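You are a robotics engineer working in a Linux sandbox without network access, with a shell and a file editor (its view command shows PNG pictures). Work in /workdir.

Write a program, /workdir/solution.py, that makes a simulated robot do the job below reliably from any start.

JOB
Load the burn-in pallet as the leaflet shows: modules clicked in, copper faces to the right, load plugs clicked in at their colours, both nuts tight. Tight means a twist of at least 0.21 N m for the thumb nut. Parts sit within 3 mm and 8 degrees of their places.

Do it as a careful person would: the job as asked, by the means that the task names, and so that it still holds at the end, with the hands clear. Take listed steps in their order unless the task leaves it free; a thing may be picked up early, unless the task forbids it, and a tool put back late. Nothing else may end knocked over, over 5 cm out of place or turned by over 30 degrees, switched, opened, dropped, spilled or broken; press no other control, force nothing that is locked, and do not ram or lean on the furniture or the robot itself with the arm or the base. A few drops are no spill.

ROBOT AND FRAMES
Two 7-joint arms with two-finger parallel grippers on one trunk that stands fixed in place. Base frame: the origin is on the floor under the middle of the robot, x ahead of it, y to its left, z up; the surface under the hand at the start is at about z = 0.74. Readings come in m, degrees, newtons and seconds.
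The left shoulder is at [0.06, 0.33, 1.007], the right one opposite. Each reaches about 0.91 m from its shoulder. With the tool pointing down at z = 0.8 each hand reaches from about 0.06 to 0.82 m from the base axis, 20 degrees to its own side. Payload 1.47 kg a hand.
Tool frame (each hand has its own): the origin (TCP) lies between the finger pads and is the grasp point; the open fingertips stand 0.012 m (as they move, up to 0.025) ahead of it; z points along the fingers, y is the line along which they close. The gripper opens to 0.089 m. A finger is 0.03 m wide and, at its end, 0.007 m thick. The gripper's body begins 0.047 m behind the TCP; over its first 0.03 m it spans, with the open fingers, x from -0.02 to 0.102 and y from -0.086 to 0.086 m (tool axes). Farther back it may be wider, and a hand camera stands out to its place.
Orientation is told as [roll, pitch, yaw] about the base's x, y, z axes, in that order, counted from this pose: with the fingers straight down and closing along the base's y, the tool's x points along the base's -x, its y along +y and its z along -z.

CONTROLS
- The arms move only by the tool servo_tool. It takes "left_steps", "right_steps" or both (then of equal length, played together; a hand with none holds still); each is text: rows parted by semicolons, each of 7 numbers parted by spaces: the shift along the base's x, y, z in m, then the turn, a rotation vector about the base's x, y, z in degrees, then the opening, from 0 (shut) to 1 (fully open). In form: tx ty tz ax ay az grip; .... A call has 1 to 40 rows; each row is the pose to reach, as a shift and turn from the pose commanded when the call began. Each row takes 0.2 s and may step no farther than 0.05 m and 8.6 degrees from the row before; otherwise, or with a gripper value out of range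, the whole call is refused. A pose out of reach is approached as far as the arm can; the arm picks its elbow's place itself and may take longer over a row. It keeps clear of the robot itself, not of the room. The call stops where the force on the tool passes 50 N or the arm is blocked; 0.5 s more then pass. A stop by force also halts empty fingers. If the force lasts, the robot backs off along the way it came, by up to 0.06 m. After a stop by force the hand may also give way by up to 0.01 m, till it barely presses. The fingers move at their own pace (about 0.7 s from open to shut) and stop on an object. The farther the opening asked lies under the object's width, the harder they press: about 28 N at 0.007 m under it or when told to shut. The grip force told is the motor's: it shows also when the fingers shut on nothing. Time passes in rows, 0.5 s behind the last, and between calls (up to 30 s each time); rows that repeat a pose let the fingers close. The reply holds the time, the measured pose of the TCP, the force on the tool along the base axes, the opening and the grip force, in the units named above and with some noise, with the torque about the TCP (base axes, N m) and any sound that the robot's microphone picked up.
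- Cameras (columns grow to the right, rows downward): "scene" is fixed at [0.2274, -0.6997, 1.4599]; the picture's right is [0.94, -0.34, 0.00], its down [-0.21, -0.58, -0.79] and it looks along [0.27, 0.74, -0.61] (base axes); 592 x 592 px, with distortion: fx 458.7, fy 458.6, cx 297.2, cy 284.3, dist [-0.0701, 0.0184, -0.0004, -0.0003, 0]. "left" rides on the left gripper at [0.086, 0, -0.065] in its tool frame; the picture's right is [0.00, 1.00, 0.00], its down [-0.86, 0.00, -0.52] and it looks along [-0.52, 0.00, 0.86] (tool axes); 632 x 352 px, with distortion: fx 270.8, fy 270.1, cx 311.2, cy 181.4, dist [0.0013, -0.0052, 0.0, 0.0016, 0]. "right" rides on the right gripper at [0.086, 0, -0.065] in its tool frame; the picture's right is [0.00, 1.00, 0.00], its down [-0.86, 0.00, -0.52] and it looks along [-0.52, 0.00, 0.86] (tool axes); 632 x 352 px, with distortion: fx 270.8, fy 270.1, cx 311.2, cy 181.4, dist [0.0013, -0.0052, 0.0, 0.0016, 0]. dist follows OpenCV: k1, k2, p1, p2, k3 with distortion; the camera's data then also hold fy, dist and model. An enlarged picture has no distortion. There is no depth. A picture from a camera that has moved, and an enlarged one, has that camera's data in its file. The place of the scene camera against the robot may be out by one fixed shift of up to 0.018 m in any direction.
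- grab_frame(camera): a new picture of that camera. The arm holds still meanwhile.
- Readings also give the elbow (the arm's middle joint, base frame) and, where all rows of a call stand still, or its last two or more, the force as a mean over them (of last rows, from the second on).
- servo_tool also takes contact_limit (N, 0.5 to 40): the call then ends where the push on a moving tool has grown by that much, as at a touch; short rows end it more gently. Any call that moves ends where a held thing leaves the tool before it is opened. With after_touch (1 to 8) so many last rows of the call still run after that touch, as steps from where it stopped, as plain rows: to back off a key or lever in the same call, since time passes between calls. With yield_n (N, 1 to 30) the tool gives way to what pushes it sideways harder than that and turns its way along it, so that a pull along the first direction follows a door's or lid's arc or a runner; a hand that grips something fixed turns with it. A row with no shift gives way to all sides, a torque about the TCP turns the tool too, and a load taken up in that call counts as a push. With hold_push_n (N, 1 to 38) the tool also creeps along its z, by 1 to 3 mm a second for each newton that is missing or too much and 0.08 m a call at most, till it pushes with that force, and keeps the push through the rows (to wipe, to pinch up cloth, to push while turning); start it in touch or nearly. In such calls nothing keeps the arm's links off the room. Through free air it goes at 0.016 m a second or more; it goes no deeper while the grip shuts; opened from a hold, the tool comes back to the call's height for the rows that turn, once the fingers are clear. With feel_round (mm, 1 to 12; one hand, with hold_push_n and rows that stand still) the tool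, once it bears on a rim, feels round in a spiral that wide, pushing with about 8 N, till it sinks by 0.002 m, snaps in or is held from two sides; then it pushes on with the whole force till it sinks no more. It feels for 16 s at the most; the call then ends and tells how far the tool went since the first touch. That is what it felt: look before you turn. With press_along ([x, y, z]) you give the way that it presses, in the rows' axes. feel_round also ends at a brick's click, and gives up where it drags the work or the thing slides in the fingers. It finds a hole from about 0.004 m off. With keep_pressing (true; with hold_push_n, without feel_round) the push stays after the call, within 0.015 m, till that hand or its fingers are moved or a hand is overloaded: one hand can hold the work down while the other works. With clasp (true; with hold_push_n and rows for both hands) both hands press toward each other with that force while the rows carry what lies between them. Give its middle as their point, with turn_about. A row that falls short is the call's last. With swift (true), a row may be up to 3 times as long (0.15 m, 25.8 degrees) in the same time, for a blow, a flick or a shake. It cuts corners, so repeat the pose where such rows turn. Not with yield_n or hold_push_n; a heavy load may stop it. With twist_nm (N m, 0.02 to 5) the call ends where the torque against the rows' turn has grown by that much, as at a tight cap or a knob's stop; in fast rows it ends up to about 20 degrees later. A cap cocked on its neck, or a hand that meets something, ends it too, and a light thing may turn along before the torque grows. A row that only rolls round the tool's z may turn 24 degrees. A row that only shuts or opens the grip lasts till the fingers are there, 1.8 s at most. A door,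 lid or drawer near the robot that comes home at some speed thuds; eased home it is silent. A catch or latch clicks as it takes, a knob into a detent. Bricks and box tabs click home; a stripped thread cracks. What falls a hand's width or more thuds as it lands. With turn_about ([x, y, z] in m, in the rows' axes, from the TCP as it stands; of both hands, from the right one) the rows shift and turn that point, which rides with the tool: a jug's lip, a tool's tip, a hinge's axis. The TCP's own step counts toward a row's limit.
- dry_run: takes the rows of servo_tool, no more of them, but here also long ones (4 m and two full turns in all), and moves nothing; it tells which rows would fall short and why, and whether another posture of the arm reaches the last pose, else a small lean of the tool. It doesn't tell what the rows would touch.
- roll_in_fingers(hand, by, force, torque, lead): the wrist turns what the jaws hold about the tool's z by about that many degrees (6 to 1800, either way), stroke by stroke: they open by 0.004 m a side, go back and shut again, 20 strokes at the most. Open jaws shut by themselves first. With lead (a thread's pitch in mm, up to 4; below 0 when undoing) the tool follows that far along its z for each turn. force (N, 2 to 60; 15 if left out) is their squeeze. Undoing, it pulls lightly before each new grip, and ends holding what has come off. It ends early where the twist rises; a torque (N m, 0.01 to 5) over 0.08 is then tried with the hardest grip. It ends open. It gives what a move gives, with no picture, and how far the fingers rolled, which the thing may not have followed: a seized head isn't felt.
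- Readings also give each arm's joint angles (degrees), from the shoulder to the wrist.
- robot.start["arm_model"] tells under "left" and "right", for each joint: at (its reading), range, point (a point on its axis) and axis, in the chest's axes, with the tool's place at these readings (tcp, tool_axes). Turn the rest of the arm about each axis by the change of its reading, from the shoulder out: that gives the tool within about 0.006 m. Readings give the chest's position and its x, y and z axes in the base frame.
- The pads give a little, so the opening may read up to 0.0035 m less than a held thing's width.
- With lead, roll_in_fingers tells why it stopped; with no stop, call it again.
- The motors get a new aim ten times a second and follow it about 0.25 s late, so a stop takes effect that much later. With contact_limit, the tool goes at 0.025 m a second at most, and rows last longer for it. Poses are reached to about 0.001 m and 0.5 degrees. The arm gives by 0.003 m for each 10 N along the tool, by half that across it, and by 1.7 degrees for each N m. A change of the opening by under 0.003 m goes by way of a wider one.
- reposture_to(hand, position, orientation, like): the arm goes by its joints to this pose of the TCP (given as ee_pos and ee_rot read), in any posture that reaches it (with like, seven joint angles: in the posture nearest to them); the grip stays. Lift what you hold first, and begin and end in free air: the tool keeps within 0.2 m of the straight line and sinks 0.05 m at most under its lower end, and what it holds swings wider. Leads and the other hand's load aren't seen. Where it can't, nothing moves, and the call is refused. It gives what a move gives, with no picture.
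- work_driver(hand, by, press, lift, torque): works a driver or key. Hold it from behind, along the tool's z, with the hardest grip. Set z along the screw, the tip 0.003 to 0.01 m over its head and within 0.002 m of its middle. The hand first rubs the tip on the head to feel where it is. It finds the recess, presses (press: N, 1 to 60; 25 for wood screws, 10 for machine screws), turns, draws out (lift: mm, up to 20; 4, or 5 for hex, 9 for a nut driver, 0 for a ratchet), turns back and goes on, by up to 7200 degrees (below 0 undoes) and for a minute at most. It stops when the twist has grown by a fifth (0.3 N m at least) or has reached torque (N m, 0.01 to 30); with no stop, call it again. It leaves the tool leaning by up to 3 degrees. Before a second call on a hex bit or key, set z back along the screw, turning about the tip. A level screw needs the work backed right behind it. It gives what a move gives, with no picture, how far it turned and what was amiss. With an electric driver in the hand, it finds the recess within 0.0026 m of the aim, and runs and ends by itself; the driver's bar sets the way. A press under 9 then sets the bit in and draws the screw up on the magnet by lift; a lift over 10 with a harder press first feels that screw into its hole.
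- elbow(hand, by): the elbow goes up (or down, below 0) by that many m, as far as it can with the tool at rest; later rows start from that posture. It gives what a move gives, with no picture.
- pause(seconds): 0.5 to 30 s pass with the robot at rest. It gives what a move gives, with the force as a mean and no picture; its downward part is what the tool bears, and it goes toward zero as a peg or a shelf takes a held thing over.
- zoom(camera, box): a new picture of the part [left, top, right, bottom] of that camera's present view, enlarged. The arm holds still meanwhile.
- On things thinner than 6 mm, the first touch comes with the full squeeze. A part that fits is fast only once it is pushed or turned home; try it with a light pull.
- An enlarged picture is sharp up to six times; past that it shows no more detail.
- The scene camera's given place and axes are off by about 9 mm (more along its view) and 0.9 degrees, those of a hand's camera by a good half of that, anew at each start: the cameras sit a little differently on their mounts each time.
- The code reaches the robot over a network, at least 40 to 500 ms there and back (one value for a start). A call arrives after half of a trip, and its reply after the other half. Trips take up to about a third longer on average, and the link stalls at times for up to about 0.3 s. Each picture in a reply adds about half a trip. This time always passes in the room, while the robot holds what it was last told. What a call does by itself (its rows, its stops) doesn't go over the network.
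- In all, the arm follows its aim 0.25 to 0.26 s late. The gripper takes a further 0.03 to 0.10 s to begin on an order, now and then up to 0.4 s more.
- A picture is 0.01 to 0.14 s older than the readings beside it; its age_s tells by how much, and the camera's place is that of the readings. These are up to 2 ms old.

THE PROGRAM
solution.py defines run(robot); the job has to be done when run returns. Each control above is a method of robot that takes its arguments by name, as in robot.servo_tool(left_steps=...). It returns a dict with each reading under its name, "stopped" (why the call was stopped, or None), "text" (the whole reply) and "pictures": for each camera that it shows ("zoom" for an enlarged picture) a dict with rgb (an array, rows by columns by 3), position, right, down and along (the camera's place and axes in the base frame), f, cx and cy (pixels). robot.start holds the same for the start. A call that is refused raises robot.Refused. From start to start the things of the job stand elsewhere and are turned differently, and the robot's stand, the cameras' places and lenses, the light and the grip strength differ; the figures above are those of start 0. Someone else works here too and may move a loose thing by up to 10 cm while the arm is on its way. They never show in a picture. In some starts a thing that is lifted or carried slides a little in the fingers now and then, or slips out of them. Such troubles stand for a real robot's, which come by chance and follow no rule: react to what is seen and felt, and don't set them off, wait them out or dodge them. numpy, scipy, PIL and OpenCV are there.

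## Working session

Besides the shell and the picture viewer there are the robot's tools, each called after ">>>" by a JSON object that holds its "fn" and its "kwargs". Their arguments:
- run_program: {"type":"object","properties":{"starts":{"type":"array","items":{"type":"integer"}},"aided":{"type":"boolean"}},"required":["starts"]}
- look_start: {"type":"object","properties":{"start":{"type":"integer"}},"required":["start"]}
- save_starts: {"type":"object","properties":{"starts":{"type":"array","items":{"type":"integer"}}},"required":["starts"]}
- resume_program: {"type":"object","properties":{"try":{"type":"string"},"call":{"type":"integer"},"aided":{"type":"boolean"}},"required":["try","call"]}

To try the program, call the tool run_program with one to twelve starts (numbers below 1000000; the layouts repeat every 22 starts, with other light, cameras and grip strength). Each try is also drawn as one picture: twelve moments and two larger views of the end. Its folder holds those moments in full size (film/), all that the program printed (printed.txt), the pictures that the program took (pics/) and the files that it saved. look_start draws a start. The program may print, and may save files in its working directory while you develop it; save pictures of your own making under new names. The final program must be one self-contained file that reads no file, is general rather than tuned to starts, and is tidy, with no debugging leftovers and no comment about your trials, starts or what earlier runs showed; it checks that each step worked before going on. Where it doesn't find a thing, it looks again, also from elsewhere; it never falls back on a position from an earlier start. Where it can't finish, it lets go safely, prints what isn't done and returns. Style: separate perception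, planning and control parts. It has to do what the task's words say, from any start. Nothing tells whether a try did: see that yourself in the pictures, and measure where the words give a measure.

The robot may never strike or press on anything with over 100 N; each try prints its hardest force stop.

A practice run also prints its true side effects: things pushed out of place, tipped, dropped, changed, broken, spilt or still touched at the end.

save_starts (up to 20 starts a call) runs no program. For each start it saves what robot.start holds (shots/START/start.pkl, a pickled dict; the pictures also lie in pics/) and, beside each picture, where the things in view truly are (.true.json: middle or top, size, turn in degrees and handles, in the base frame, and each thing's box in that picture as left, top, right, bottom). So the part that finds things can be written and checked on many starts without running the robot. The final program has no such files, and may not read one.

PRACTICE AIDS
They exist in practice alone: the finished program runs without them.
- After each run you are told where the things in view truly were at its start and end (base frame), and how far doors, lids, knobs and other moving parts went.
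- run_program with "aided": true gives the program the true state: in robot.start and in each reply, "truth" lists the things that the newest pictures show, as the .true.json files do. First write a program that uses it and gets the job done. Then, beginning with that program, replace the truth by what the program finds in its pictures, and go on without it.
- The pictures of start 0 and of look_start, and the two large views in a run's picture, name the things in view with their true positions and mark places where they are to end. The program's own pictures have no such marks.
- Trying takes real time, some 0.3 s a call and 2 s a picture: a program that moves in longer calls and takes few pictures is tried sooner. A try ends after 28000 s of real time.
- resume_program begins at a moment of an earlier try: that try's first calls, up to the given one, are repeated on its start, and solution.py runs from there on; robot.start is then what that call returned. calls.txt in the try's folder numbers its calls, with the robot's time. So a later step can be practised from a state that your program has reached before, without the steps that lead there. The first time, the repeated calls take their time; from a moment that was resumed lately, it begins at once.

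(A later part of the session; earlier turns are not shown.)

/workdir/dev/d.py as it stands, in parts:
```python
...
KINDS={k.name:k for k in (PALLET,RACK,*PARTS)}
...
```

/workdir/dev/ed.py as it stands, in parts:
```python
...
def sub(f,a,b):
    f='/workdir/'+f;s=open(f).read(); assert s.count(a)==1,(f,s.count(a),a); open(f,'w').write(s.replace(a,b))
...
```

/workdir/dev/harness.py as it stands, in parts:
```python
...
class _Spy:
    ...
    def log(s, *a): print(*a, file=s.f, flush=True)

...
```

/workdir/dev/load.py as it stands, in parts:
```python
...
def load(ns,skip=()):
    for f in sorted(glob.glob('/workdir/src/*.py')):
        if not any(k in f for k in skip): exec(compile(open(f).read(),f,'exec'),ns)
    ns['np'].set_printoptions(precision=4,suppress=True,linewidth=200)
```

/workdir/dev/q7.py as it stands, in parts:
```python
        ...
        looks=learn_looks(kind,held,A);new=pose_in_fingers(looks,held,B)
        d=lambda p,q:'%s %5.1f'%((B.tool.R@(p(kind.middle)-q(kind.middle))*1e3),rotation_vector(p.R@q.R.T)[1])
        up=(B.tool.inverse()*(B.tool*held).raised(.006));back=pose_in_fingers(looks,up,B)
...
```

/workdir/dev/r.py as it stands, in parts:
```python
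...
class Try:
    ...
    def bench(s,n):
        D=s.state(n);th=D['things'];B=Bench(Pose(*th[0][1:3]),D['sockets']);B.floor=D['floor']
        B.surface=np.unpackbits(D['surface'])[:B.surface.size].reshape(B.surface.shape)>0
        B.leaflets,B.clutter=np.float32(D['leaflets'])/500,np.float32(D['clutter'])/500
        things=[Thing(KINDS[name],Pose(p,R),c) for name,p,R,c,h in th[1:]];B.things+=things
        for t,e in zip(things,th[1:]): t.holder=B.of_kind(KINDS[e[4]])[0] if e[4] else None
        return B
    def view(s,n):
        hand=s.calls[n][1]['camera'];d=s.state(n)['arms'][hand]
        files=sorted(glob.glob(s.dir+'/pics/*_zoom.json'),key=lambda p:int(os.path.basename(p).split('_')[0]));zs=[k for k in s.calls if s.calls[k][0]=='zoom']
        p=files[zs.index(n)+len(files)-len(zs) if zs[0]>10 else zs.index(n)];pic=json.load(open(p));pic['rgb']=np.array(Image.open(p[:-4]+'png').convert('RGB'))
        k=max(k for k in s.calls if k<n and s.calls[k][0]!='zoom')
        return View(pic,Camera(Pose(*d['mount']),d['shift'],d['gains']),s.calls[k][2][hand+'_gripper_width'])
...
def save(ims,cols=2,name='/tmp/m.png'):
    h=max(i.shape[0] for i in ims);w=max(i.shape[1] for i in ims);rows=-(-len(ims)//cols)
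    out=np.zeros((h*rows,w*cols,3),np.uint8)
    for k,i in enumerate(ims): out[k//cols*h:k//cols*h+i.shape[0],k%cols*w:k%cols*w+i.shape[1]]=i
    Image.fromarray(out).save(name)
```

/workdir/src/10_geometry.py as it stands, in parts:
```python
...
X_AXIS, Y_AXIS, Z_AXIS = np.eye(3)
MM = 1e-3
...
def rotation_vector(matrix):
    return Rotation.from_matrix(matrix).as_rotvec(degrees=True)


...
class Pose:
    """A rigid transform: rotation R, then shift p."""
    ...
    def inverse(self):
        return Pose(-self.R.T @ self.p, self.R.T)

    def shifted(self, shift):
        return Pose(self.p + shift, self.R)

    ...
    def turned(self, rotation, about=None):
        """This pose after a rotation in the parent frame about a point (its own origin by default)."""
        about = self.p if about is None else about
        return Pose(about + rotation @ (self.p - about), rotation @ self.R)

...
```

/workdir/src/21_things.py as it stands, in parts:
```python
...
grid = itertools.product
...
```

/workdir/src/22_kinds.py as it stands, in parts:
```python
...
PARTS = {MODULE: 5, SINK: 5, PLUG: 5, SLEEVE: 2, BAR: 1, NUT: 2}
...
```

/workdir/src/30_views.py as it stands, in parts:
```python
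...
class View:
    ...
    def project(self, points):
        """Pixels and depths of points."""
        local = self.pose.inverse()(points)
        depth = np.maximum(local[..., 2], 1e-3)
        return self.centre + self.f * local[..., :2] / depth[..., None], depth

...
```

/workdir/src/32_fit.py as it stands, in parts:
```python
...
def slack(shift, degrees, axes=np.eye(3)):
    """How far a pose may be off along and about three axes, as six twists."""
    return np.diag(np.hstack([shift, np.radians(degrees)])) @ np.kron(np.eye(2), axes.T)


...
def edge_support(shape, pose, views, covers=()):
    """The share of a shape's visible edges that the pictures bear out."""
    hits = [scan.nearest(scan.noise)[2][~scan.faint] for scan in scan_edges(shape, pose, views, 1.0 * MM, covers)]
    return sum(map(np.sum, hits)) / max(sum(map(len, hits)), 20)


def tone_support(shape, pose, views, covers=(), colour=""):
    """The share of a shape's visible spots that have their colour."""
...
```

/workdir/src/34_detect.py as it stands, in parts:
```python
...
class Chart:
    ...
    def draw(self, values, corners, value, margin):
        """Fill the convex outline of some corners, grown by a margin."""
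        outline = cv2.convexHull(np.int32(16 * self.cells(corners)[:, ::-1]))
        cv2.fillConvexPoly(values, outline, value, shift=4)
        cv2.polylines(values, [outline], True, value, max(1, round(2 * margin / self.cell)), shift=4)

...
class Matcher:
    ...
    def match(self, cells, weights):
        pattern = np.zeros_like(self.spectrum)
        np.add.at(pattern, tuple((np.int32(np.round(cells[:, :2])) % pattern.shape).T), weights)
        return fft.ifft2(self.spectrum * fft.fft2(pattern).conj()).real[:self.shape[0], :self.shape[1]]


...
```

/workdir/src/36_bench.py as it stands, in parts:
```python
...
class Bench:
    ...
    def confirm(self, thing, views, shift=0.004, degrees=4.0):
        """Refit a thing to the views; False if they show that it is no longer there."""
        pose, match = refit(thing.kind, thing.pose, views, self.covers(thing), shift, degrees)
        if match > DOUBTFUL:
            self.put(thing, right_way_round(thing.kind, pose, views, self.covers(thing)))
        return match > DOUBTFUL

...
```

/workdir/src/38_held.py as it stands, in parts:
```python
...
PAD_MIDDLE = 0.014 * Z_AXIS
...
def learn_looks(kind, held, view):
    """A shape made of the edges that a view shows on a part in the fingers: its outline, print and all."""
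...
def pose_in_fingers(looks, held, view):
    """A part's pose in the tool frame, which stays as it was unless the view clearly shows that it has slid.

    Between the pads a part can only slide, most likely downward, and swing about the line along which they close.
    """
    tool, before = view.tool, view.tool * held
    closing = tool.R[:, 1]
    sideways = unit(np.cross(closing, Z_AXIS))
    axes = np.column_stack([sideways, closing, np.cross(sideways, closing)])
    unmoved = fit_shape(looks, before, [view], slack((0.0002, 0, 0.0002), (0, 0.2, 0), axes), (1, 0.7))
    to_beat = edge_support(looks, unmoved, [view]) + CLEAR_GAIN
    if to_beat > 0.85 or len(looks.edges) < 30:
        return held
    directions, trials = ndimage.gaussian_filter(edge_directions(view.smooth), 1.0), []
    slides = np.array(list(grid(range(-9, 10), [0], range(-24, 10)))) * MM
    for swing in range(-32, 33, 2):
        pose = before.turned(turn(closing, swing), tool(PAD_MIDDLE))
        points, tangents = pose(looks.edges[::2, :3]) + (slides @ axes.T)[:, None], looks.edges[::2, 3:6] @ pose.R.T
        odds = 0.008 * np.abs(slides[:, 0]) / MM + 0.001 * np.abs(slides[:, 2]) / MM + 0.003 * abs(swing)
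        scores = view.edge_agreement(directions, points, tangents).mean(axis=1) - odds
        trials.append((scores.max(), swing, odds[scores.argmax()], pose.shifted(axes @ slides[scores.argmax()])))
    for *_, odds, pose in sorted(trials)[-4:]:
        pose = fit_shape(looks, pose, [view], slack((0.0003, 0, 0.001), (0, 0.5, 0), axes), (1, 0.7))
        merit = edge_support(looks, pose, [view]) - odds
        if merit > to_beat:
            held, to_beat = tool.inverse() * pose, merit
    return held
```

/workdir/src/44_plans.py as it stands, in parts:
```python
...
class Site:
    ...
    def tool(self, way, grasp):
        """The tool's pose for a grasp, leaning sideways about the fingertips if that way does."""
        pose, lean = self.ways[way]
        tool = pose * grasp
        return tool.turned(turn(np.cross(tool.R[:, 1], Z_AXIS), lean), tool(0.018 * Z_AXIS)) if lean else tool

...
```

```bash
cd /workdir/dev; cat > pairs.py <<'E'
from r import *
import re
np.set_printoptions(precision=1,suppress=True,linewidth=200)
def pairs(name):
    T=Try(name);zooms=[];cur=None
    for line in open(T.dir+'/log.txt'):
        m=re.match(r'  #(\d+) zoom',line)
        if m: zooms.append(int(m[1]))
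        if line.startswith('  = squared_by_pads'):
            a=zooms[-1];A=T.view(a);B=T.bench(a)
            thing=min([t for t in B.things if t.kind in PARTS and t.holder is not B.pallet],key=lambda t:np.linalg.norm((t.middle-A.tool(PAD_MIDDLE))[:2]))
            B.confirm(thing,[T.view(zooms[-2])],.008,8.)
            held=A.tool.inverse()*thing.pose
            # square it
            k=np.abs(held.R[1]).argmax() if not thing.kind.is_round else None
            if k is not None:
                ax=held.R[:,k]*np.sign(held.R[1,k]);w=np.cross(ax,Y_AXIS);held=held.turned(Rotation.from_rotvec(w).as_matrix(),PAD_MIDDLE)
            held=held.shifted(-held(thing.kind.middle)*(0,1,0))
            cur=(a,thing,held)
        if line.startswith('  = pose_in_fingers') and cur: yield T,cur[0],zooms[-1],cur[1],cur[2],line.strip()
if __name__=='__main__':
  out=[]
  for s in sys.argv[1:]:
    for T,a,n,thing,held,line in pairs(s):
        out.append((s,a,n,thing.kind.name,thing.colour,held.p,held.R,line))
  pickle.dump(out,open('/workdir/data/pairs018.pkl','wb'));print(len(out))
E
python3 pairs.py 018_start4 018_start0 018_start6 018_start7 018_start8 018_start9
cat > u4.py <<'E'
from pairs import *
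Ts={}
for s,a,n,kind,colour,p,R,line in pickle.load(open('/workdir/data/pairs018.pkl','rb')):
    T=Ts.setdefault(s,None) or Try(s);Ts[s]=T;kind=KINDS[kind];held=Pose(p,R);A,B=T.view(a),T.view(n)
    looks=learn_looks(kind,held,A);new=pose_in_fingers(looks,held,B)
    d=lambda p,q:'%s %5.1f'%((B.tool.R@(p(kind.middle)-q(kind.middle))*1e3),rotation_vector(p.R@q.R.T)[1])
    sc=lambda h,V:'L%.2f E%.2f T%.2f'%(edge_support(looks,V.tool*h,[V]),edge_support(kind.shape,V.tool*h,[V]),tone_support(kind.shape,V.tool*h,[V],(),colour))
    print(s[-1],a,n,'%-6s%-12s'%(colour,kind.name),'A',sc(held,A),'| B',sc(held,B),'' if new is held else '| new %s %s'%(sc(new,B),d(new,held)))
E
python3 u4.py
```

```text
115
4 52 56       power module A L0.86 E0.63 T1.00 | B L0.78 E0.61 T1.00 
4 67 71       power module A L0.87 E0.65 T0.43 | B L0.44 E0.42 T0.71 | new L0.84 E0.69 T0.56 [ 0.   0.  -4.1]   0.0
4 67 74       power module A L0.87 E0.65 T0.43 | B L0.44 E0.42 T0.57 | new L0.84 E0.70 T0.67 [ 0.1  0.  -4.1]   0.0
4 85 89       power module A L0.89 E0.71 T0.56 | B L0.83 E0.72 T0.56 
4 100 104       power module A L0.89 E0.73 T0.43 | B L0.87 E0.69 T0.43 
4 115 120       power module A L0.82 E0.72 T1.00 | B L0.69 E0.83 T1.00 
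4 132 136       heat sink    A L0.84 E0.69 T0.82 | B L0.74 E0.59 T0.82 
4 148 152       heat sink    A L0.85 E0.61 T0.78 | B L0.58 E0.45 T1.00 
4 182 186       heat sink    A L0.90 E0.46 T0.82 | B L0.78 E0.75 T1.00 
4 196 200       heat sink    A L0.88 E0.54 T0.82 | B L0.80 E0.58 T0.82 
4 210 214       heat sink    A L0.85 E0.69 T0.78 | B L0.77 E0.71 T0.78 
4 224 228 blue  load plug    A L0.82 E0.71 T1.00 | B L0.80 E0.75 T1.00 
4 239 243 blue  load plug    A L0.87 E0.52 T1.00 | B L0.23 E0.27 T1.00 | new L0.57 E0.68 T1.00 [-1.   0.1 -5.7]   3.9
4 239 246 blue  load plug    A L0.87 E0.52 T1.00 | B L0.23 E0.26 T1.00 | new L0.57 E0.65 T1.00 [-0.5  0.  -5.5]   2.0
4 260 264 red   load plug    A L0.87 E0.42 T0.67 | B L0.80 E0.51 T1.00 
4 309 313 orangeload plug    A L0.79 E0.55 T1.00 | B L0.70 E0.55 T0.94 
4 324 328 yellowload plug    A L0.81 E0.49 T1.00 | B L0.61 E0.60 T1.00 
4 340 344 white load plug    A L0.71 E0.57 T0.45 | B L0.26 E0.15 T0.27 | new L0.51 E0.51 T0.45 [ 0.   0.3 -3.1]  -0.9
4 370 379       sleeve       A L0.91 E0.53 T1.00 | B L0.92 E0.84 T1.00 
4 405 408       sleeve       A L0.83 E0.84 T1.00 | B L0.68 E0.84 T1.00 
4 420 423       sleeve       A L0.84 E0.73 T1.00 | B L0.86 E0.83 T1.00 
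4 484 487       locking bar  A L0.85 E0.82 T1.00 | B L0.84 E0.88 T1.00 
4 498 501       thumb nut    A L0.78 E0.41 T1.00 | B L0.62 E0.60 T1.00 
4 515 519       thumb nut    A L0.81 E0.70 T0.56 | B L0.63 E0.80 T1.00 
4 530 533       thumb nut    A L0.78 E0.76 T1.00 | B L0.66 E0.73 T1.00 
0 52 56       power module A L0.87 E0.40 T1.00 | B L0.80 E0.43 T1.00 
0 67 71       power module A L0.84 E0.40 T0.43 | B L0.85 E0.43 T0.57 
0 82 86       power module A L0.86 E0.32 T0.43 | B L0.79 E0.35 T0.71 
0 97 101       power module A L0.88 E0.49 T0.86 | B L0.80 E0.44 T0.57 
0 112 117       power module A L0.70 E0.50 T1.00 | B L0.60 E0.51 T1.00 
0 129 133       heat sink    A L0.82 E0.49 T0.82 | B L0.73 E0.31 T0.91 
0 143 147       heat sink    A L0.85 E0.34 T0.82 | B L0.80 E0.28 T0.91 
0 157 161       heat sink    A L0.89 E0.28 T0.82 | B L0.78 E0.30 T0.82 
0 173 177       heat sink    A L0.88 E0.57 T0.82 | B L0.86 E0.59 T0.82 
0 187 191       heat sink    A L0.84 E0.68 T1.00 | B L0.70 E0.61 T0.82 
0 201 205 blue  load plug    A L0.81 E0.37 T0.88 | B L0.69 E0.40 T1.00 
0 215 219 red   load plug    A L0.85 E0.20 T0.76 | B L0.88 E0.54 T1.00 
0 230 234 red   load plug    A L0.62 E0.32 T1.00 | B L0.42 E0.13 T1.00 | new L0.58 E0.51 T1.00 [ 0.1  0.  -6.2]   0.0
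0 230 237 red   load plug    A L0.62 E0.32 T1.00 | B L0.42 E0.16 T1.00 
6 54 58       power module A L0.87 E0.65 T1.00 | B L0.79 E0.59 T1.00 
6 69 73       power module A L0.90 E0.79 T0.78 | B L0.84 E0.79 T0.56 
6 86 90       power module A L0.91 E0.72 T0.56 | B L0.87 E0.70 T0.56 
6 101 105       power module A L0.89 E0.75 T0.86 | B L0.83 E0.79 T0.43 
7 52 56       power module A L0.88 E0.88 T1.00 | B L0.73 E0.91 T1.00 
7 67 71       power module A L0.88 E0.74 T1.00 | B L0.88 E0.77 T0.56 
7 84 88       power module A L0.83 E0.73 T1.00 | B L0.85 E0.74 T1.00 
7 101 105       power module A L0.93 E0.78 T0.89 | B L0.92 E0.77 T0.67 
7 116 120       power module A L0.91 E0.78 T0.56 | B L0.89 E0.82 T0.67 
7 133 137       heat sink    A L0.81 E0.63 T0.82 | B L0.78 E0.66 T0.82 
7 147 151       heat sink    A L0.82 E0.63 T0.82 | B L0.75 E0.70 T0.82 
7 173 177       heat sink    A L0.86 E0.51 T0.82 | B L0.76 E0.73 T1.00 
7 187 191       heat sink    A L0.87 E0.52 T0.82 | B L0.71 E0.84 T1.00 
7 200 204       heat sink    A L0.85 E0.20 T1.00 | B L0.62 E0.50 T1.00 
7 215 219       heat sink    A L0.90 E0.72 T0.82 | B L0.75 E0.79 T1.00 
7 231 236 blue  load plug    A L0.88 E0.51 T0.78 | B L0.57 E0.14 T1.00 | new L0.75 E0.60 T1.00 [ -0.6   5.5 -12. ]  10.0
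7 231 239 blue  load plug    A L0.88 E0.51 T0.78 | B L0.68 E0.39 T1.00 
7 231 246 blue  load plug    A L0.88 E0.51 T0.78 | B L0.68 E0.39 T1.00 
7 231 253 blue  load plug    A L0.88 E0.51 T0.78 | B L0.69 E0.38 T1.00 
7 231 259 blue  load plug    A L0.88 E0.51 T0.78 | B L0.70 E0.60 T1.00 
8 52 56       power module A L0.91 E0.72 T1.00 | B L0.78 E0.59 T1.00 
8 70 75       power module A L0.87 E0.71 T0.78 | B L0.75 E0.73 T0.56 
8 88 92       power module A L0.91 E0.76 T0.78 | B L0.89 E0.74 T0.78 
8 103 107       power module A L0.92 E0.78 T0.78 | B L0.85 E0.76 T0.78 
8 118 122       power module A L0.90 E0.71 T0.56 | B L0.83 E0.79 T1.00 
8 133 137       heat sink    A L0.90 E0.79 T0.82 | B L0.80 E0.65 T0.82 
8 149 153       heat sink    A L0.87 E0.74 T0.82 | B L0.77 E0.71 T1.00 
8 163 167       heat sink    A L0.87 E0.32 T0.82 | B L0.74 E0.59 T0.82 
8 178 183       heat sink    A L0.90 E0.87 T1.00 | B L0.77 E0.59 T0.82 
8 194 199       heat sink    A L0.89 E0.57 T0.82 | B L0.77 E0.58 T0.82 
8 210 214 blue  load plug    A L0.77 E0.76 T0.56 | B L0.50 E0.06 T1.00 | new L0.86 E0.38 T1.00 [ 4.8 -0.2 -9.3]  12.1
8 210 217 blue  load plug    A L0.77 E0.76 T0.56 | B L0.61 E0.34 T1.00 | new L0.84 E0.76 T1.00 [ 1.1 -0.   0.5]   6.0
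8 210 224 blue  load plug    A L0.77 E0.76 T0.56 | B L0.61 E0.31 T1.00 
8 210 231 blue  load plug    A L0.77 E0.76 T0.56 | B L0.59 E0.32 T1.00 
8 210 237 blue  load plug    A L0.77 E0.76 T0.56 | B L0.67 E0.37 T1.00 | new L0.91 E0.31 T1.00 [ 3.2 -0.1 -9.6]  12.1
8 265 269 blue  load plug    A L0.86 E0.58 T1.00 | B L0.61 E0.47 T1.00 
8 282 287 red   load plug    A L0.83 E0.37 T1.00 | B L0.66 E0.42 T1.00 
8 296 300 red   load plug    A L0.84 E0.49 T1.00 | B L0.50 E0.47 T1.00 
8 311 315 orangeload plug    A L0.85 E0.47 T1.00 | B L0.63 E0.43 T1.00 
8 324 328 orangeload plug    A L0.74 E0.77 T0.78 | B L0.40 E0.60 T1.00 | new L0.57 E0.56 T1.00 [ 2.1 -0.1  1.8]   8.1
8 324 331 orangeload plug    A L0.74 E0.77 T0.78 | B L0.50 E0.26 T1.00 | new L0.65 E0.74 T1.00 [-0.3  0.  -4.5]   0.5
8 324 334 orangeload plug    A L0.74 E0.77 T0.78 | B L0.50 E0.21 T1.00 | new L0.64 E0.78 T1.00 [-0.3  0.  -5. ]   0.4
8 346 350 yellowload plug    A L0.83 E0.50 T1.00 | B L0.81 E0.65 T1.00 
8 361 365 yellowload plug    A L0.71 E0.60 T1.00 | B L0.56 E0.75 T1.00 
8 377 382 white load plug    A L0.85 E0.57 T1.00 | B L0.58 E0.63 T1.00 
8 395 398       sleeve       A L0.89 E0.70 T1.00 | B L0.89 E0.76 T1.00 
8 408 411       sleeve       A L0.93 E0.60 T1.00 | B L0.94 E0.64 T1.00 
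8 438 441       locking bar  A L0.86 E0.70 T1.00 | B L0.81 E0.73 T1.00 
8 453 457       thumb nut    A L0.81 E0.80 T1.00 | B L0.66 E0.85 T1.00 
8 466 469       thumb nut    A L0.82 E0.89 T1.00 | B L0.67 E0.87 T1.00 
8 484 488       thumb nut    A L0.84 E0.72 T0.89 | B L0.57 E0.74 T0.78 
8 497 500       thumb nut    A L0.81 E0.87 T1.00 | B L0.65 E0.82 T1.00 
9 52 56       power module A L0.89 E0.57 T1.00 | B L0.82 E0.52 T1.00 
9 67 71       power module A L0.85 E0.64 T0.71 | B L0.81 E0.51 T0.43 
9 82 86       power module A L0.87 E0.60 T0.43 | B L0.86 E0.49 T0.43 
9 97 101       power module A L0.85 E0.54 T0.43 | B L0.79 E0.53 T0.43 
9 114 118       power module A L0.91 E0.81 T1.00 | B L0.76 E0.71 T1.00 
9 132 136       heat sink    A L0.84 E0.48 T0.82 | B L0.79 E0.50 T0.82 
9 146 150       heat sink    A L0.83 E0.54 T0.82 | B L0.71 E0.57 T0.91 
9 162 166       heat sink    A L0.88 E0.62 T0.82 | B L0.76 E0.67 T1.00 
9 176 180       heat sink    A L0.87 E0.50 T0.82 | B L0.81 E0.58 T0.82 
9 190 194       heat sink    A L0.83 E0.73 T0.80 | B L0.73 E0.80 T0.60 
9 204 208 blue  load plug    A L0.90 E0.41 T0.78 | B L0.78 E0.41 T1.00 
9 218 222 red   load plug    A L0.78 E0.61 T1.00 | B L0.68 E0.82 T1.00 
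9 232 236 orangeload plug    A L0.73 E0.63 T0.73 | B L0.79 E0.67 T1.00 
9 245 249 orangeload plug    A L0.80 E0.48 T0.33 | B L0.51 E0.10 T1.00 
9 259 263 yellowload plug    A L0.83 E0.41 T1.00 | B L0.77 E0.47 T1.00 
9 275 279 yellowload plug    A L0.73 E0.39 T0.44 | B L0.70 E0.29 T1.00 
9 291 295 white load plug    A L0.76 E0.49 T1.00 | B L0.60 E0.45 T0.45 
9 307 310       sleeve       A L0.80 E0.76 T1.00 | B L0.56 E0.53 T1.00 
9 322 325       sleeve       A L0.84 E0.79 T1.00 | B L0.91 E0.82 T1.00 
9 339 343       locking bar  A L0.84 E0.60 T1.00 | B L0.81 E0.66 T1.00 
9 355 359       thumb nut    A L0.78 E0.73 T1.00 | B L0.75 E0.79 T1.00 
9 368 371       thumb nut    A L0.82 E0.75 T1.00 | B L0.81 E0.78 T1.00 
9 386 390       thumb nut    A L0.74 E0.81 T1.00 | B L0.65 E0.74 T1.00 
9 399 402       thumb nut    A L0.72 E0.76 T1.00 | B L0.66 E0.78 T1.00 
```

```bash
cd /workdir/dev; cat > u5.py <<'E'
from pairs import *
ims=[]
want=eval(sys.argv[1])
for s,a,n,kind,colour,p,R,line in pickle.load(open('/workdir/data/pairs018.pkl','rb')):
    if (int(s[-1]),n) not in want: continue
    T=Try(s);kind=KINDS[kind];held=Pose(p,R);A,B=T.view(a),T.view(n)
    looks=learn_looks(kind,held,A)
    for V,sh,l in ((A,kind.shape,'A model'),(A,looks,'A looks'),(B,None,'B'),(B,kind.shape,'B model')):
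        im=draw(V,[(sh,V.tool*held)] if sh else [],3);u,v=V.project((V.tool*held)(kind.middle))[0]
        im=cv2.getRectSubPix(np.uint8(255*(im/255)**.7),(315,250),(float(u*3),float(v*3)));cv2.putText(im,'%s %d %s'%(s[-1],n,l),(3,14),0,.5,(255,255,0),1);ims.append(im)
save(ims,4)
E
python3 u5.py "[(7,236),(8,214),(8,217),(9,249),(8,328)]"; grep -n "def plug_shape" -A22 ../src/21_things.py; cat ../src/20_shapes.py
```

```text
94:def plug_shape():
95-    shape = Shape(2.0)
96-    shape.box((-16, -8, 0), (16, 8, 28), radius=1.5)
97-    shape.paint("plug", Z_AXIS, grid((-10, -3, 3, 10), (-3, 3), [28]))
98-    for side in SIDES:
99-        shape.paint("plug", side * Y_AXIS, grid((-11, -4, 4, 11), [side * 8], (4, 9)))
100-        shape.paint("plug", side * X_AXIS, grid([side * 16], [0], (8, 20)))
101-    for x in PIN_X:
102-        shape.rod(x, 0, -12, 0, 1.8)
103-        shape.solid((x - 1.2, -1.2, -13), (x + 1.2, 1.2, 0))
104-        shape.line((x - 0.5, 0, -14), (x + 0.5, 0, -14), -Z_AXIS, Y_AXIS, -Y_AXIS)
105-    return shape.finish()
106-
107-
108-def sleeve_shape():
109-    shape = Shape(2.0)
110-    shape.rod(0, 0, 1, 65, 11.0, BRIGHTER)
111-    shape.round_solid(10.9, 0, 66)
112-    for z, face in ((0, -Z_AXIS), (66, Z_AXIS)):
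113-        shape.circle((0, 0, z), 11.0, face, rim=True)
114-        shape.circle((0, 0, z), 4.8, face, BRIGHTER, faint=True)
115-        shape.paint("black", face, ring(8) * 8 + (0, 0, z))
116-    for z in (12, 33, 54):
# =============================================================================
# Models: how things look, and the room they take
# =============================================================================

BRIGHTER, DARKER = 1, -1


class Shape:
    """What a thing looks like: solid boxes, points along its edges, and spots of known colour.

    Sizes are given in mm and kept in m. Each edge point has a tangent, a direction across the
    edge, the normals of the two faces that meet there, a rounding radius, and a contrast: whether
    it gets brighter or darker across the edge, or 0 if that depends on the light. Faint edges help
    a fit where they show, and are not missed where they don't.
    """

    def __init__(self, spacing):
        self.spacing, self.creases = spacing, True
        self.edges, self.solids, self.spots, self.tones = [], [], [], []

    def _add(self, points, tangents, across, face_a, face_b, contrast, radius=0.0, faint=False):
        n = len(points)
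        vectors = [np.broadcast_to(v, (n, 3)) for v in (np.asarray(points) * MM, tangents, across, face_a, face_b)]
        self.edges.append(np.hstack(vectors + [np.tile((contrast, radius * MM, faint), (n, 1))]))

    def line(self, a, b, across, face_a, face_b=None, contrast=0, radius=0.0):
        a, b = np.array(a, float), np.array(b, float)
        n = max(1, round(np.linalg.norm(b - a) / self.spacing))
        points = a + np.outer((np.arange(n) + 0.5) / n, b - a)
        self._add(points, unit(b - a), across, face_a, face_a if face_b is None else face_b, contrast, radius)

    def trace(self, points, tangents, across, face):
        self._add(points, tangents, across, face, face, 0)

    def rectangle(self, centre, half_x, half_y, contrast=0):
        """The outline of a patch that faces up."""
        u, v = half_x * X_AXIS, half_y * Y_AXIS
        for out, along in ((u, v), (-u, v), (v, u), (-v, u)):
            self.line(centre + out - along, centre + out + along, unit(out), Z_AXIS, contrast=contrast)

    def circle(self, centre, radius, face=Z_AXIS, contrast=0, rim=False, faint=False):
        """A level disc or hole, or with rim the edge of a cylinder's end."""
        out = ring(max(8, int(2 * np.pi * radius / self.spacing)))
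        self._add(centre + radius * out, np.cross(face, out), out, face, out if rim else face, contrast, faint=faint)

    def rod(self, x, y, low, high, radius, contrast=0):
        """The two outlines of an upright cylinder's side."""
        for side in (1, -1):
            self.line((x, y, low), (x, y, high), np.zeros(3), np.zeros(3), contrast=contrast, radius=side * radius)

    def solid(self, a, b):
        self.solids.append((np.minimum(a, b) * MM + 0.15 * MM, np.maximum(a, b) * MM - 0.15 * MM))

    def round_solid(self, radius, low, high):
        for x, y, _ in ring(16)[1:4] * radius:
            self.solid((-x, -y, low), (x, y, high))

    def box(self, low, high, radius, creases=True):
        """A solid box with rounded edges; without creases they show only as outlines."""
        self.creases = creases
        self.solid(np.add(low, 0.6 * radius), np.subtract(high, 0.6 * radius))
        ends = np.array([np.add(low, radius), np.subtract(high, radius)], float)
        for (i, j), side_i, side_j in itertools.product(((0, 1), (1, 2), (2, 0)), (0, 1), (0, 1)):
            face_i, face_j = np.eye(3)[i] * (2 * side_i - 1), np.eye(3)[j] * (2 * side_j - 1)
            a, b = ends.copy()
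            a[i] = b[i] = ends[side_i, i]
            a[j] = b[j] = ends[side_j, j]
            self.line(a, b, unit(face_i + face_j), face_i, face_j, radius=radius)

    def paint(self, tone, faces, points):
        points = np.array(list(points), float)
        self.spots.append(np.hstack([points * MM, np.broadcast_to(faces, points.shape)]))
        self.tones += [tone] * len(points)

    def finish(self):
        self.edges, self.spots = np.vstack(self.edges), np.vstack(self.spots or [np.zeros((0, 6))])
        self.solids, self.tones = np.array(self.solids), np.array(self.tones)
        self.radius = np.linalg.norm(self.edges[:, :3], axis=1).max(initial=0.0)
        return self

    def edges_from(self, eye):
        """The edge points that an eye (in the shape's frame) sees: points, tangents, across, contrast, faint."""
        points, tangents, across, face_a, face_b = np.split(self.edges[:, :15], 5, axis=1)
        contrast, radius, faint = self.edges[:, 15:].T
        sight = unit(eye - points)
        a, b = dot(sight, face_a), dot(sight, face_b)
        is_rod, is_crease = ~face_a.any(axis=1), (np.minimum(a, b) > 0) & (dot(face_a, face_b) < 0.5) & (contrast == 0)
        outline = unit(np.cross(tangents, sight))
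        outline *= np.sign(np.where(is_rod, radius, dot(outline, across)))[:, None]
        across = np.where(((radius != 0) & ~is_crease)[:, None], outline, across)
        points = points + np.abs(radius)[:, None] * across
        keep = (is_rod | (np.maximum(a, b) > 0.15)) & (np.abs(dot(sight, tangents)) < 0.96)
        keep &= ~is_crease | (self.creases & (np.minimum(a, b) > 0.15))
        keep[keep] = ~hidden_by_boxes(points[keep], eye, self.solids)
        return points[keep], tangents[keep], across[keep], contrast[keep], (is_crease | (faint > 0))[keep]

    def spots_from(self, eye):
        """The coloured spots that an eye sees well, and their tones."""
        points, faces = np.split(self.spots, 2, axis=1)
        keep = (dot(unit(eye - points), faces) > 0.25) & ~hidden_by_boxes(points, eye, self.solids)
        return points[keep], self.tones[keep]
```

View /tmp/m.png

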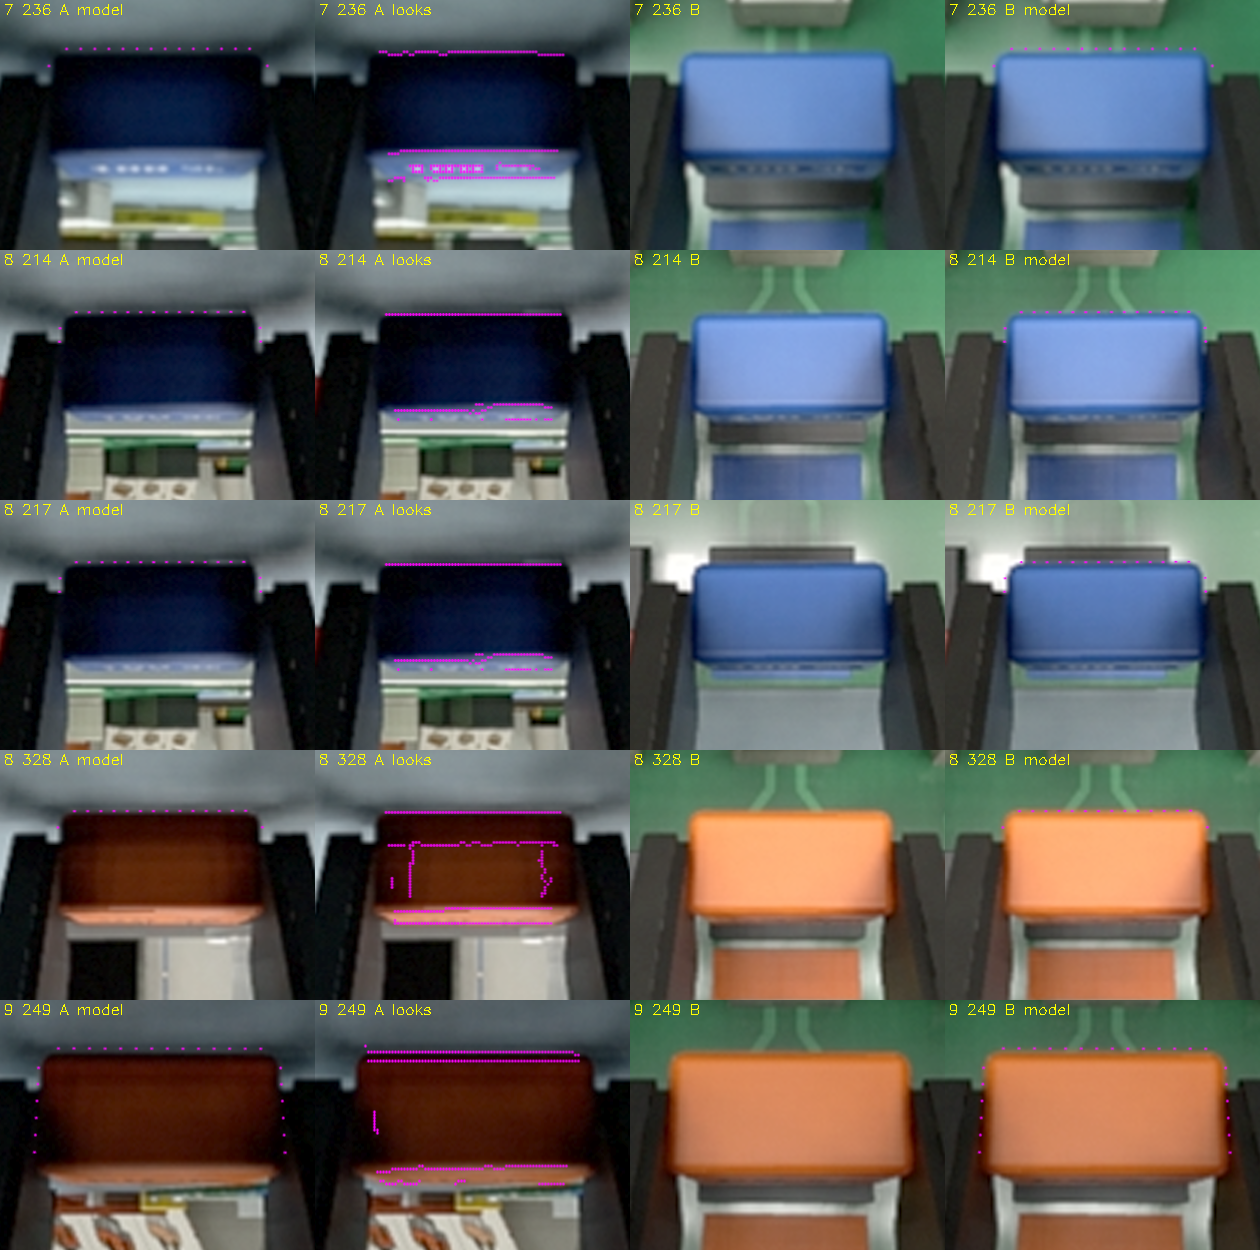

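```bash
cd /workdir/dev; ls ../runs | tr '\n' ' '; for r in ../runs/01[0-7]_start*; do ls $r/load_*.pkl >/dev/null 2>&1 && echo -n "$(basename $r) "; done; echo; python3 q7.py $(for r in ../runs/01[5-7]_start*; do ls $r/load_*.pkl >/dev/null 2>&1 && echo -n "$(basename $r) "; done) 2>&1 | tail -60
```

```text
002_start0 003_start0 004_start0 004_start3 005_start22 006_start22 007_start22 008_start22 009_start22 010_start22 011_start1 011_start2 011_start3 011_start4 011_start5 011_start6 012_start0 012_start10 012_start11 012_start12 012_start13 012_start14 012_start15 012_start16 012_start17 012_start7 012_start8 012_start9 013_start18 013_start19 014_start16 014_start4 015_start3 015_start4 016_start0 016_start3 017_start0 017_start1 017_start2 017_start3 017_start4 017_start5 018_start0 018_start4 018_start6 018_start7 018_start8 018_start9 017_start0 017_start1 017_start2 017_start3 017_start4 017_start5 
0 112 117 power module  n370 self 0.72 zero 0.59 | [0. 0. 0.]   0.0 | test [ 0.1 -0.   0.6]   1.8  1.6s
0 230 234 load plug     n134 self 0.81 zero 0.59 | [-0.8  0.  -3.5]  -1.8 | test [-0.1  0.  -4.1]   0.1  0.6s
0 261 265 load plug     n252 self 0.59 zero 0.41 | [0. 0. 0.]   0.0 | test [-0.  0.  6.]  -0.0  0.9s
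0 292 296 load plug     n239 self 0.73 zero 0.38 | [ 0.7 -0.   1.9]   3.8 | test [-0.  0.  6.]   0.0  0.9s
0 309 313 load plug     n324 self 0.82 zero 0.66 | [0. 0. 0.]   0.0 | test [-0.  0.  6.]   0.0  1.6s
0 325 328 sleeve        n164 self 0.74 zero 0.73 | [0. 0. 0.]   0.0 | test [-0.  -1.1  1.3]  -1.4  0.3s
1 276 280 load plug     n202 self 0.72 zero 0.51 | [0. 0. 0.]   0.0 | test [ 1.7 -0.7  1.9]  -0.3  0.7s
1 360 363 sleeve        n115 self 0.76 zero 0.65 | [0. 0. 0.]   0.0 | test [ 1.  -0.4  1.9]  -1.2  0.4s
2 169 173 heat sink     n383 self 0.88 zero 0.76 | [0. 0. 0.]   0.0 | test [ 0. -0.  6.]  -0.0  0.8s
2 285 289 load plug     n345 self 0.80 zero 0.56 | [0. 0. 0.]   0.0 | test [ 0.  -0.   1.7]   2.1  1.4s
2 315 319 load plug     n396 self 0.75 zero 0.54 | [0. 0. 0.]   0.0 | test [-0. -0.  6.]  -0.0  1.6s
3 116 121 power module  n276 self 0.81 zero 0.66 | [0. 0. 0.]   0.0 | test [-0.  0.  6.]   0.0  1.0s
3 218 222 load plug     n205 self 0.73 zero 0.36 | [0. 0. 0.]   0.0 | test [-0.  0.  6.]  -0.0  0.9s
3 251 256 load plug     n296 self 0.80 zero 0.49 | [0. 0. 0.]   0.0 | test [-0.  0.  6.]   0.0  1.2s
3 286 289 sleeve        n136 self 0.87 zero 0.69 | [0. 0. 0.]   0.0 | test [-0.2 -3.7  4.9]  -3.3  0.5s
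3 299 302 sleeve        n179 self 0.88 zero 0.83 | [0. 0. 0.]   0.0 | test [-0.  -1.2  0.8]  -1.2  0.3s
4 103 108 power module  n400 self 0.87 zero 0.39 | [-0.1 -0.  -5.7]  -0.4 | test [-0.1 -0.  -5.7]  -0.4  1.8s
4 103 118 power module  n400 self 0.87 zero 0.39 | [-0.3  0.  -4.7]   1.4 | test [-0.2 -0.  -4.7]   1.4  1.8s
4 103 128 power module  n400 self 0.87 zero 0.40 | [-0.2  0.  -4.1]  -1.6 | test [-0.3  0.  -4. ]  -1.6  1.7s
5 289 294 load plug     n315 self 0.86 zero 0.61 | [0. 0. 0.]   0.0 | test [ 1.1  0.  -1. ]   0.3  1.0s
5 306 310 load plug     n350 self 0.78 zero 0.66 | [0. 0. 0.]   0.0 | test [-0.  0.  6.]   0.0  1.2s
5 322 326 load plug     n333 self 0.82 zero 0.65 | [0. 0. 0.]   0.0 | test [ 2.7 -0.   3.9]  11.8  1.1s
5 371 375 locking bar   n326 self 0.80 zero 0.69 | [0. 0. 0.]   0.0 | test [ 0.1  0.1 -0.8]  -0.5  1.4s
```

```bash
cd /workdir; cat src/30_views.py | sed -n 40,168p
```

```text
    down, across = cv2.Sobel(image, -1, 0, 1, scale=1 / 8), cv2.Sobel(image, -1, 1, 0, scale=1 / 8)
    dd, aa, da = (cv2.transform(product, np.ones((1, 3))) for product in (down * down, across * across, down * across))
    return (dd - aa + 2j * da) / (dd + aa + 3 * (2 * WEAK_EDGE) ** 2)


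@dataclass
class Camera:
    """What has been learned about a hand's camera: its mount, its arm's offset, its colour cast."""
    mount: Pose = field(default_factory=Pose)
    shift: np.ndarray = field(default_factory=lambda: np.zeros(3))
    gains: np.ndarray = field(default_factory=lambda: np.ones(3))


class View:
    """One undistorted picture from a hand's camera."""

    def __init__(self, picture, camera, width):
        self.rgb, self.camera, self.width = picture["rgb"], camera, width
        self.f, self.centre = picture["f"], np.array([picture["cx"], picture["cy"]])
        self.size = np.array(self.rgb.shape[1::-1])
        u, _, v = np.linalg.svd(np.column_stack([picture[axis] for axis in ("right", "down", "along")]))
        self.told = Pose(picture["position"], u @ v)

    @property
    def pose(self):
        return self.told.shifted(self.camera.shift) * self.camera.mount

    @property
    def tool(self):
        return self.told.shifted(self.camera.shift) * NOMINAL_CAMERA.inverse()

    @cached_property
    def level(self):
        return max(np.median(self.rgb[..., 1][self.clear]), 1.0)

    def project(self, points):
        """Pixels and depths of points."""
        local = self.pose.inverse()(points)
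        depth = np.maximum(local[..., 2], 1e-3)
        return self.centre + self.f * local[..., :2] / depth[..., None], depth

    def lift(self, pixels, height):
        """The points at a height that pixels show."""
        rays = np.insert((pixels - self.centre) / self.f, 2, 1.0, axis=-1) @ self.pose.R.T
        return self.pose.p + rays * ((height - self.pose.p[2]) / np.minimum(rays[..., 2:], -0.05))

    def sees(self, points, covers=()):
        """Which points lie in the picture, hidden neither by the fingers nor by the covers (pose, boxes)."""
        pixels, _ = self.project(points)
        seen = ((pixels > 3) & (pixels < self.size - 4)).all(axis=1)
        for pose, boxes in ((self.tool, finger_boxes(self.width)), *covers):
            inverse = pose.inverse()
            seen[seen] = ~hidden_by_boxes(inverse(points[seen]), inverse(self.pose.p), boxes)
        return seen

    def sample(self, image, pixels):
        return cv2.remap(image, np.float32(pixels), None, cv2.INTER_LINEAR, borderMode=cv2.BORDER_REPLICATE)

    def balanced(self, rgb):
        """Colours of this picture as hue, saturation and brightness, free of cast and exposure."""
        gains = self.camera.gains
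        hsv = cv2.cvtColor(np.float32(np.minimum(rgb * gains, 255 * gains.min()) / self.level), cv2.COLOR_RGB2HSV)
        hsv[..., 0] = (hsv[..., 0] + 20) % 360 - 20
        return hsv

    @property
    def smooth(self):
        return cv2.GaussianBlur(np.float32(self.rgb), None, 0.7)

    @property
    def hsv(self):
        return self.balanced(cv2.GaussianBlur(self.rgb, None, 1.0))

    @property
    def edge_pixels(self):
        return cv2.Canny(np.uint8(self.smooth), 20, 40, L2gradient=True) > 0

    def cells(self, points):
        """The rows and columns where points show; beyond the picture, those of its border."""
        columns, rows = np.moveaxis(np.int32(np.clip(self.project(points)[0] + 0.5, 0, self.size - 1)), -1, 0)
        return rows, columns

    def lookup(self, values, points):
        return values[self.cells(points)]

    def across(self, points, tangents):
        """The direction across edges through some points, from rows toward columns, as complex numbers."""
        normals = np.cross(tangents, points - self.pose.p) @ self.pose.R[:, :2]
        return normals[..., 1] + 1j * normals[..., 0] + 1e-9

    def edge_agreement(self, directions, points, tangents):
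        """How well an image of edge directions agrees with edges through some points, from -1 to 1."""
        across = self.across(points, tangents)
        return (self.lookup(directions, points) * across.conj() / across).real

    def colours_at(self, points):
        return self.balanced(self.sample(self.rgb, self.project(points)[0][None]))[0]

    def outline(self, corners):
        """A mask of the convex hull of some points."""
        hull = cv2.convexHull(np.int32(np.clip(self.project(corners)[0], -9999, 9999)))
        return cv2.fillConvexPoly(np.zeros(self.rgb.shape[:2], np.uint8), hull, 1) > 0

    @property
    def fingers(self):
        return np.any([self.outline(self.tool(corners_of(low - 0.002, high + 0.002))) for low, high in finger_boxes(self.width)], axis=0)

    @cached_property
    def clear(self):
        """A mask of the pixels that look down past the fingers."""
        across, down = ((np.arange(count) - centre) / self.f for count, centre in zip(self.size, self.centre))
        rise = self.pose.R[2]
        return (rise[0] * across + rise[1] * down[:, None] + rise[2] < -0.2) & ~self.fingers


def balance_white(views):
    """Learn a camera's colour cast from pictures that show mostly bench."""
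    pixels = np.vstack([view.rgb[view.clear][::17] for view in views]) + 1.0
    tints = pixels / pixels[:, 1:2]
    tint = np.median(tints, axis=0)
    for _ in range(3):
        tint = np.median(tints[np.abs(tints - tint).max(axis=1) < 0.06], axis=0)
    views[0].camera.gains = BENCH_TINT / tint


def viewing_pose(target, distance, yaw, tilt):
    """The tool pose from which the camera faces a point."""
    camera = Pose(R=tool_rotation(yaw, tilt)) * NOMINAL_CAMERA
    return Pose(target - distance * camera.R[:, 2] - camera.p, tool_rotation(yaw, tilt))
```

```bash
cd /workdir/dev; cat ed.py; python3 - <<'E'
from ed import *
f='38_held.py'
sub(f,'''    slides = np.array(list(grid(range(-9, 10), [0], range(-24, 10)))) * MM
    for swing in range(-32, 33, 2):''','''    slides = np.array(list(grid(range(-9, 10), [0], range(-14, 7)))) * MM
    for swing in range(-20, 21, 2):''')
sub(f,'''        odds = 0.008 * np.abs(slides[:, 0]) / MM + 0.001 * np.abs(slides[:, 2]) / MM + 0.003 * abs(swing)''','''        odds = 0.012 * np.abs(slides[:, 0]) / MM + 0.004 * np.abs(slides[:, 2]) / MM + 0.02 * abs(swing)''')
sub(f,'''slack((0.0003, 0, 0.001), (0, 0.5, 0), axes)''','''slack((0.0003, 0, 0.001), (0, 0.1, 0), axes)''')
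E
python3 u4.py | grep new; python3 q7.py 017_start0 017_start4 017_start5 | cut -c1-150
```

```text
"""Small text-editing helpers (development)."""
def sub(f,a,b):
    f='/workdir/'+f;s=open(f).read(); assert s.count(a)==1,(f,s.count(a),a); open(f,'w').write(s.replace(a,b))
def between(f,a,b,new):
    f='/workdir/'+f;s=open(f).read(); assert s.count(a)==1,(f,s.count(a),a); i=s.index(a); j=s.index(b,i+1) if b else len(s); open(f,'w').write(s[:i]+new+s[j:])
4 67 71       power module A L0.87 E0.65 T0.43 | B L0.44 E0.42 T0.71 | new L0.84 E0.69 T0.56 [ 0.   0.  -4.1]   0.0
4 67 74       power module A L0.87 E0.65 T0.43 | B L0.44 E0.42 T0.57 | new L0.84 E0.70 T0.67 [ 0.1  0.  -4.1]   0.0
4 239 243 blue  load plug    A L0.87 E0.52 T1.00 | B L0.23 E0.27 T1.00 | new L0.57 E0.68 T1.00 [-1.   0.1 -5.7]   3.9
4 239 246 blue  load plug    A L0.87 E0.52 T1.00 | B L0.23 E0.26 T1.00 | new L0.57 E0.65 T1.00 [-0.5  0.  -5.5]   2.0
4 340 344 white load plug    A L0.71 E0.57 T0.45 | B L0.26 E0.15 T0.27 | new L0.51 E0.51 T0.45 [ 0.   0.3 -3.1]  -0.9
0 230 234 red   load plug    A L0.62 E0.32 T1.00 | B L0.42 E0.13 T1.00 | new L0.58 E0.51 T1.00 [ 0.1  0.  -6.2]   0.0
7 231 236 blue  load plug    A L0.88 E0.51 T0.78 | B L0.57 E0.14 T1.00 | new L0.75 E0.60 T1.00 [ -0.6   5.5 -12. ]  10.0
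8 210 214 blue  load plug    A L0.77 E0.76 T0.56 | B L0.50 E0.06 T1.00 | new L0.86 E0.38 T1.00 [ 4.8 -0.2 -9.3]  12.1
8 210 217 blue  load plug    A L0.77 E0.76 T0.56 | B L0.61 E0.34 T1.00 | new L0.84 E0.76 T1.00 [ 1.1 -0.   0.5]   6.0
8 210 237 blue  load plug    A L0.77 E0.76 T0.56 | B L0.67 E0.37 T1.00 | new L0.91 E0.31 T1.00 [ 3.2 -0.1 -9.6]  12.1
8 324 328 orangeload plug    A L0.74 E0.77 T0.78 | B L0.40 E0.60 T1.00 | new L0.57 E0.56 T1.00 [ 2.1 -0.1  1.8]   8.1
8 324 331 orangeload plug    A L0.74 E0.77 T0.78 | B L0.50 E0.26 T1.00 | new L0.65 E0.74 T1.00 [-0.3  0.  -4.5]   0.5
8 324 334 orangeload plug    A L0.74 E0.77 T0.78 | B L0.50 E0.21 T1.00 | new L0.64 E0.78 T1.00 [-0.3  0.  -5. ]   0.4
0 112 117 power module  n370 self 0.72 zero 0.59 | [0. 0. 0.]   0.0 | test [ 0.1 -0.   0.6]   1.8  2.1s
0 230 234 load plug     n134 self 0.81 zero 0.59 | [-0.8  0.  -3.5]  -1.8 | test [-0.1  0.  -4.1]   0.1  0.6s
0 261 265 load plug     n252 self 0.59 zero 0.41 | [0. 0. 0.]   0.0 | test [-0.  0.  6.]  -0.0  1.9s
0 292 296 load plug     n239 self 0.73 zero 0.38 | [ 0.7 -0.   1.9]   3.8 | test [-0.  0.  6.]   0.0  1.7s
0 309 313 load plug     n324 self 0.82 zero 0.66 | [0. 0. 0.]   0.0 | test [-0.  0.  6.]   0.0  1.7s
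0 325 328 sleeve        n164 self 0.74 zero 0.73 | [0. 0. 0.]   0.0 | test [-0.  -1.1  1.3]  -1.4  0.3s
4 103 108 power module  n400 self 0.87 zero 0.39 | [-0.1 -0.  -5.7]  -0.4 | test [-0.1 -0.  -5.7]  -0.4  1.9s
4 103 118 power module  n400 self 0.87 zero 0.39 | [-0.3  0.  -4.7]   1.4 | test [-0.2 -0.  -4.7]   1.4  2.3s
4 103 128 power module  n400 self 0.87 zero 0.40 | [-0.2  0.  -4.1]  -1.6 | test [-0.3  0.  -4. ]  -1.6  2.3s
5 289 294 load plug     n315 self 0.86 zero 0.61 | [0. 0. 0.]   0.0 | test [ 1.1  0.  -1. ]   0.3  1.2s
5 306 310 load plug     n350 self 0.78 zero 0.66 | [0. 0. 0.]   0.0 | test [-0.  0.  6.]   0.0  1.5s
5 322 326 load plug     n333 self 0.82 zero 0.65 | [0. 0. 0.]   0.0 | test [ 2.7 -0.   3.9]  11.8  1.5s
5 371 375 locking bar   n326 self 0.80 zero 0.69 | [0. 0. 0.]   0.0 | test [ 0.1  0.1 -0.8]  -0.5  1.2sTraceback (most recent call last):
  File "<stdin>", line 3, in <module>
  File "/workdir/dev/ed.py", line 3, in sub
    f='/workdir/'+f;s=open(f).read(); assert s.count(a)==1,(f,s.count(a),a); open(f,'w').write(s.replace(a,b))
                      ~~~~^^^
FileNotFoundError: [Errno 2] No such file or directory: '/workdir/38_held.py'
```

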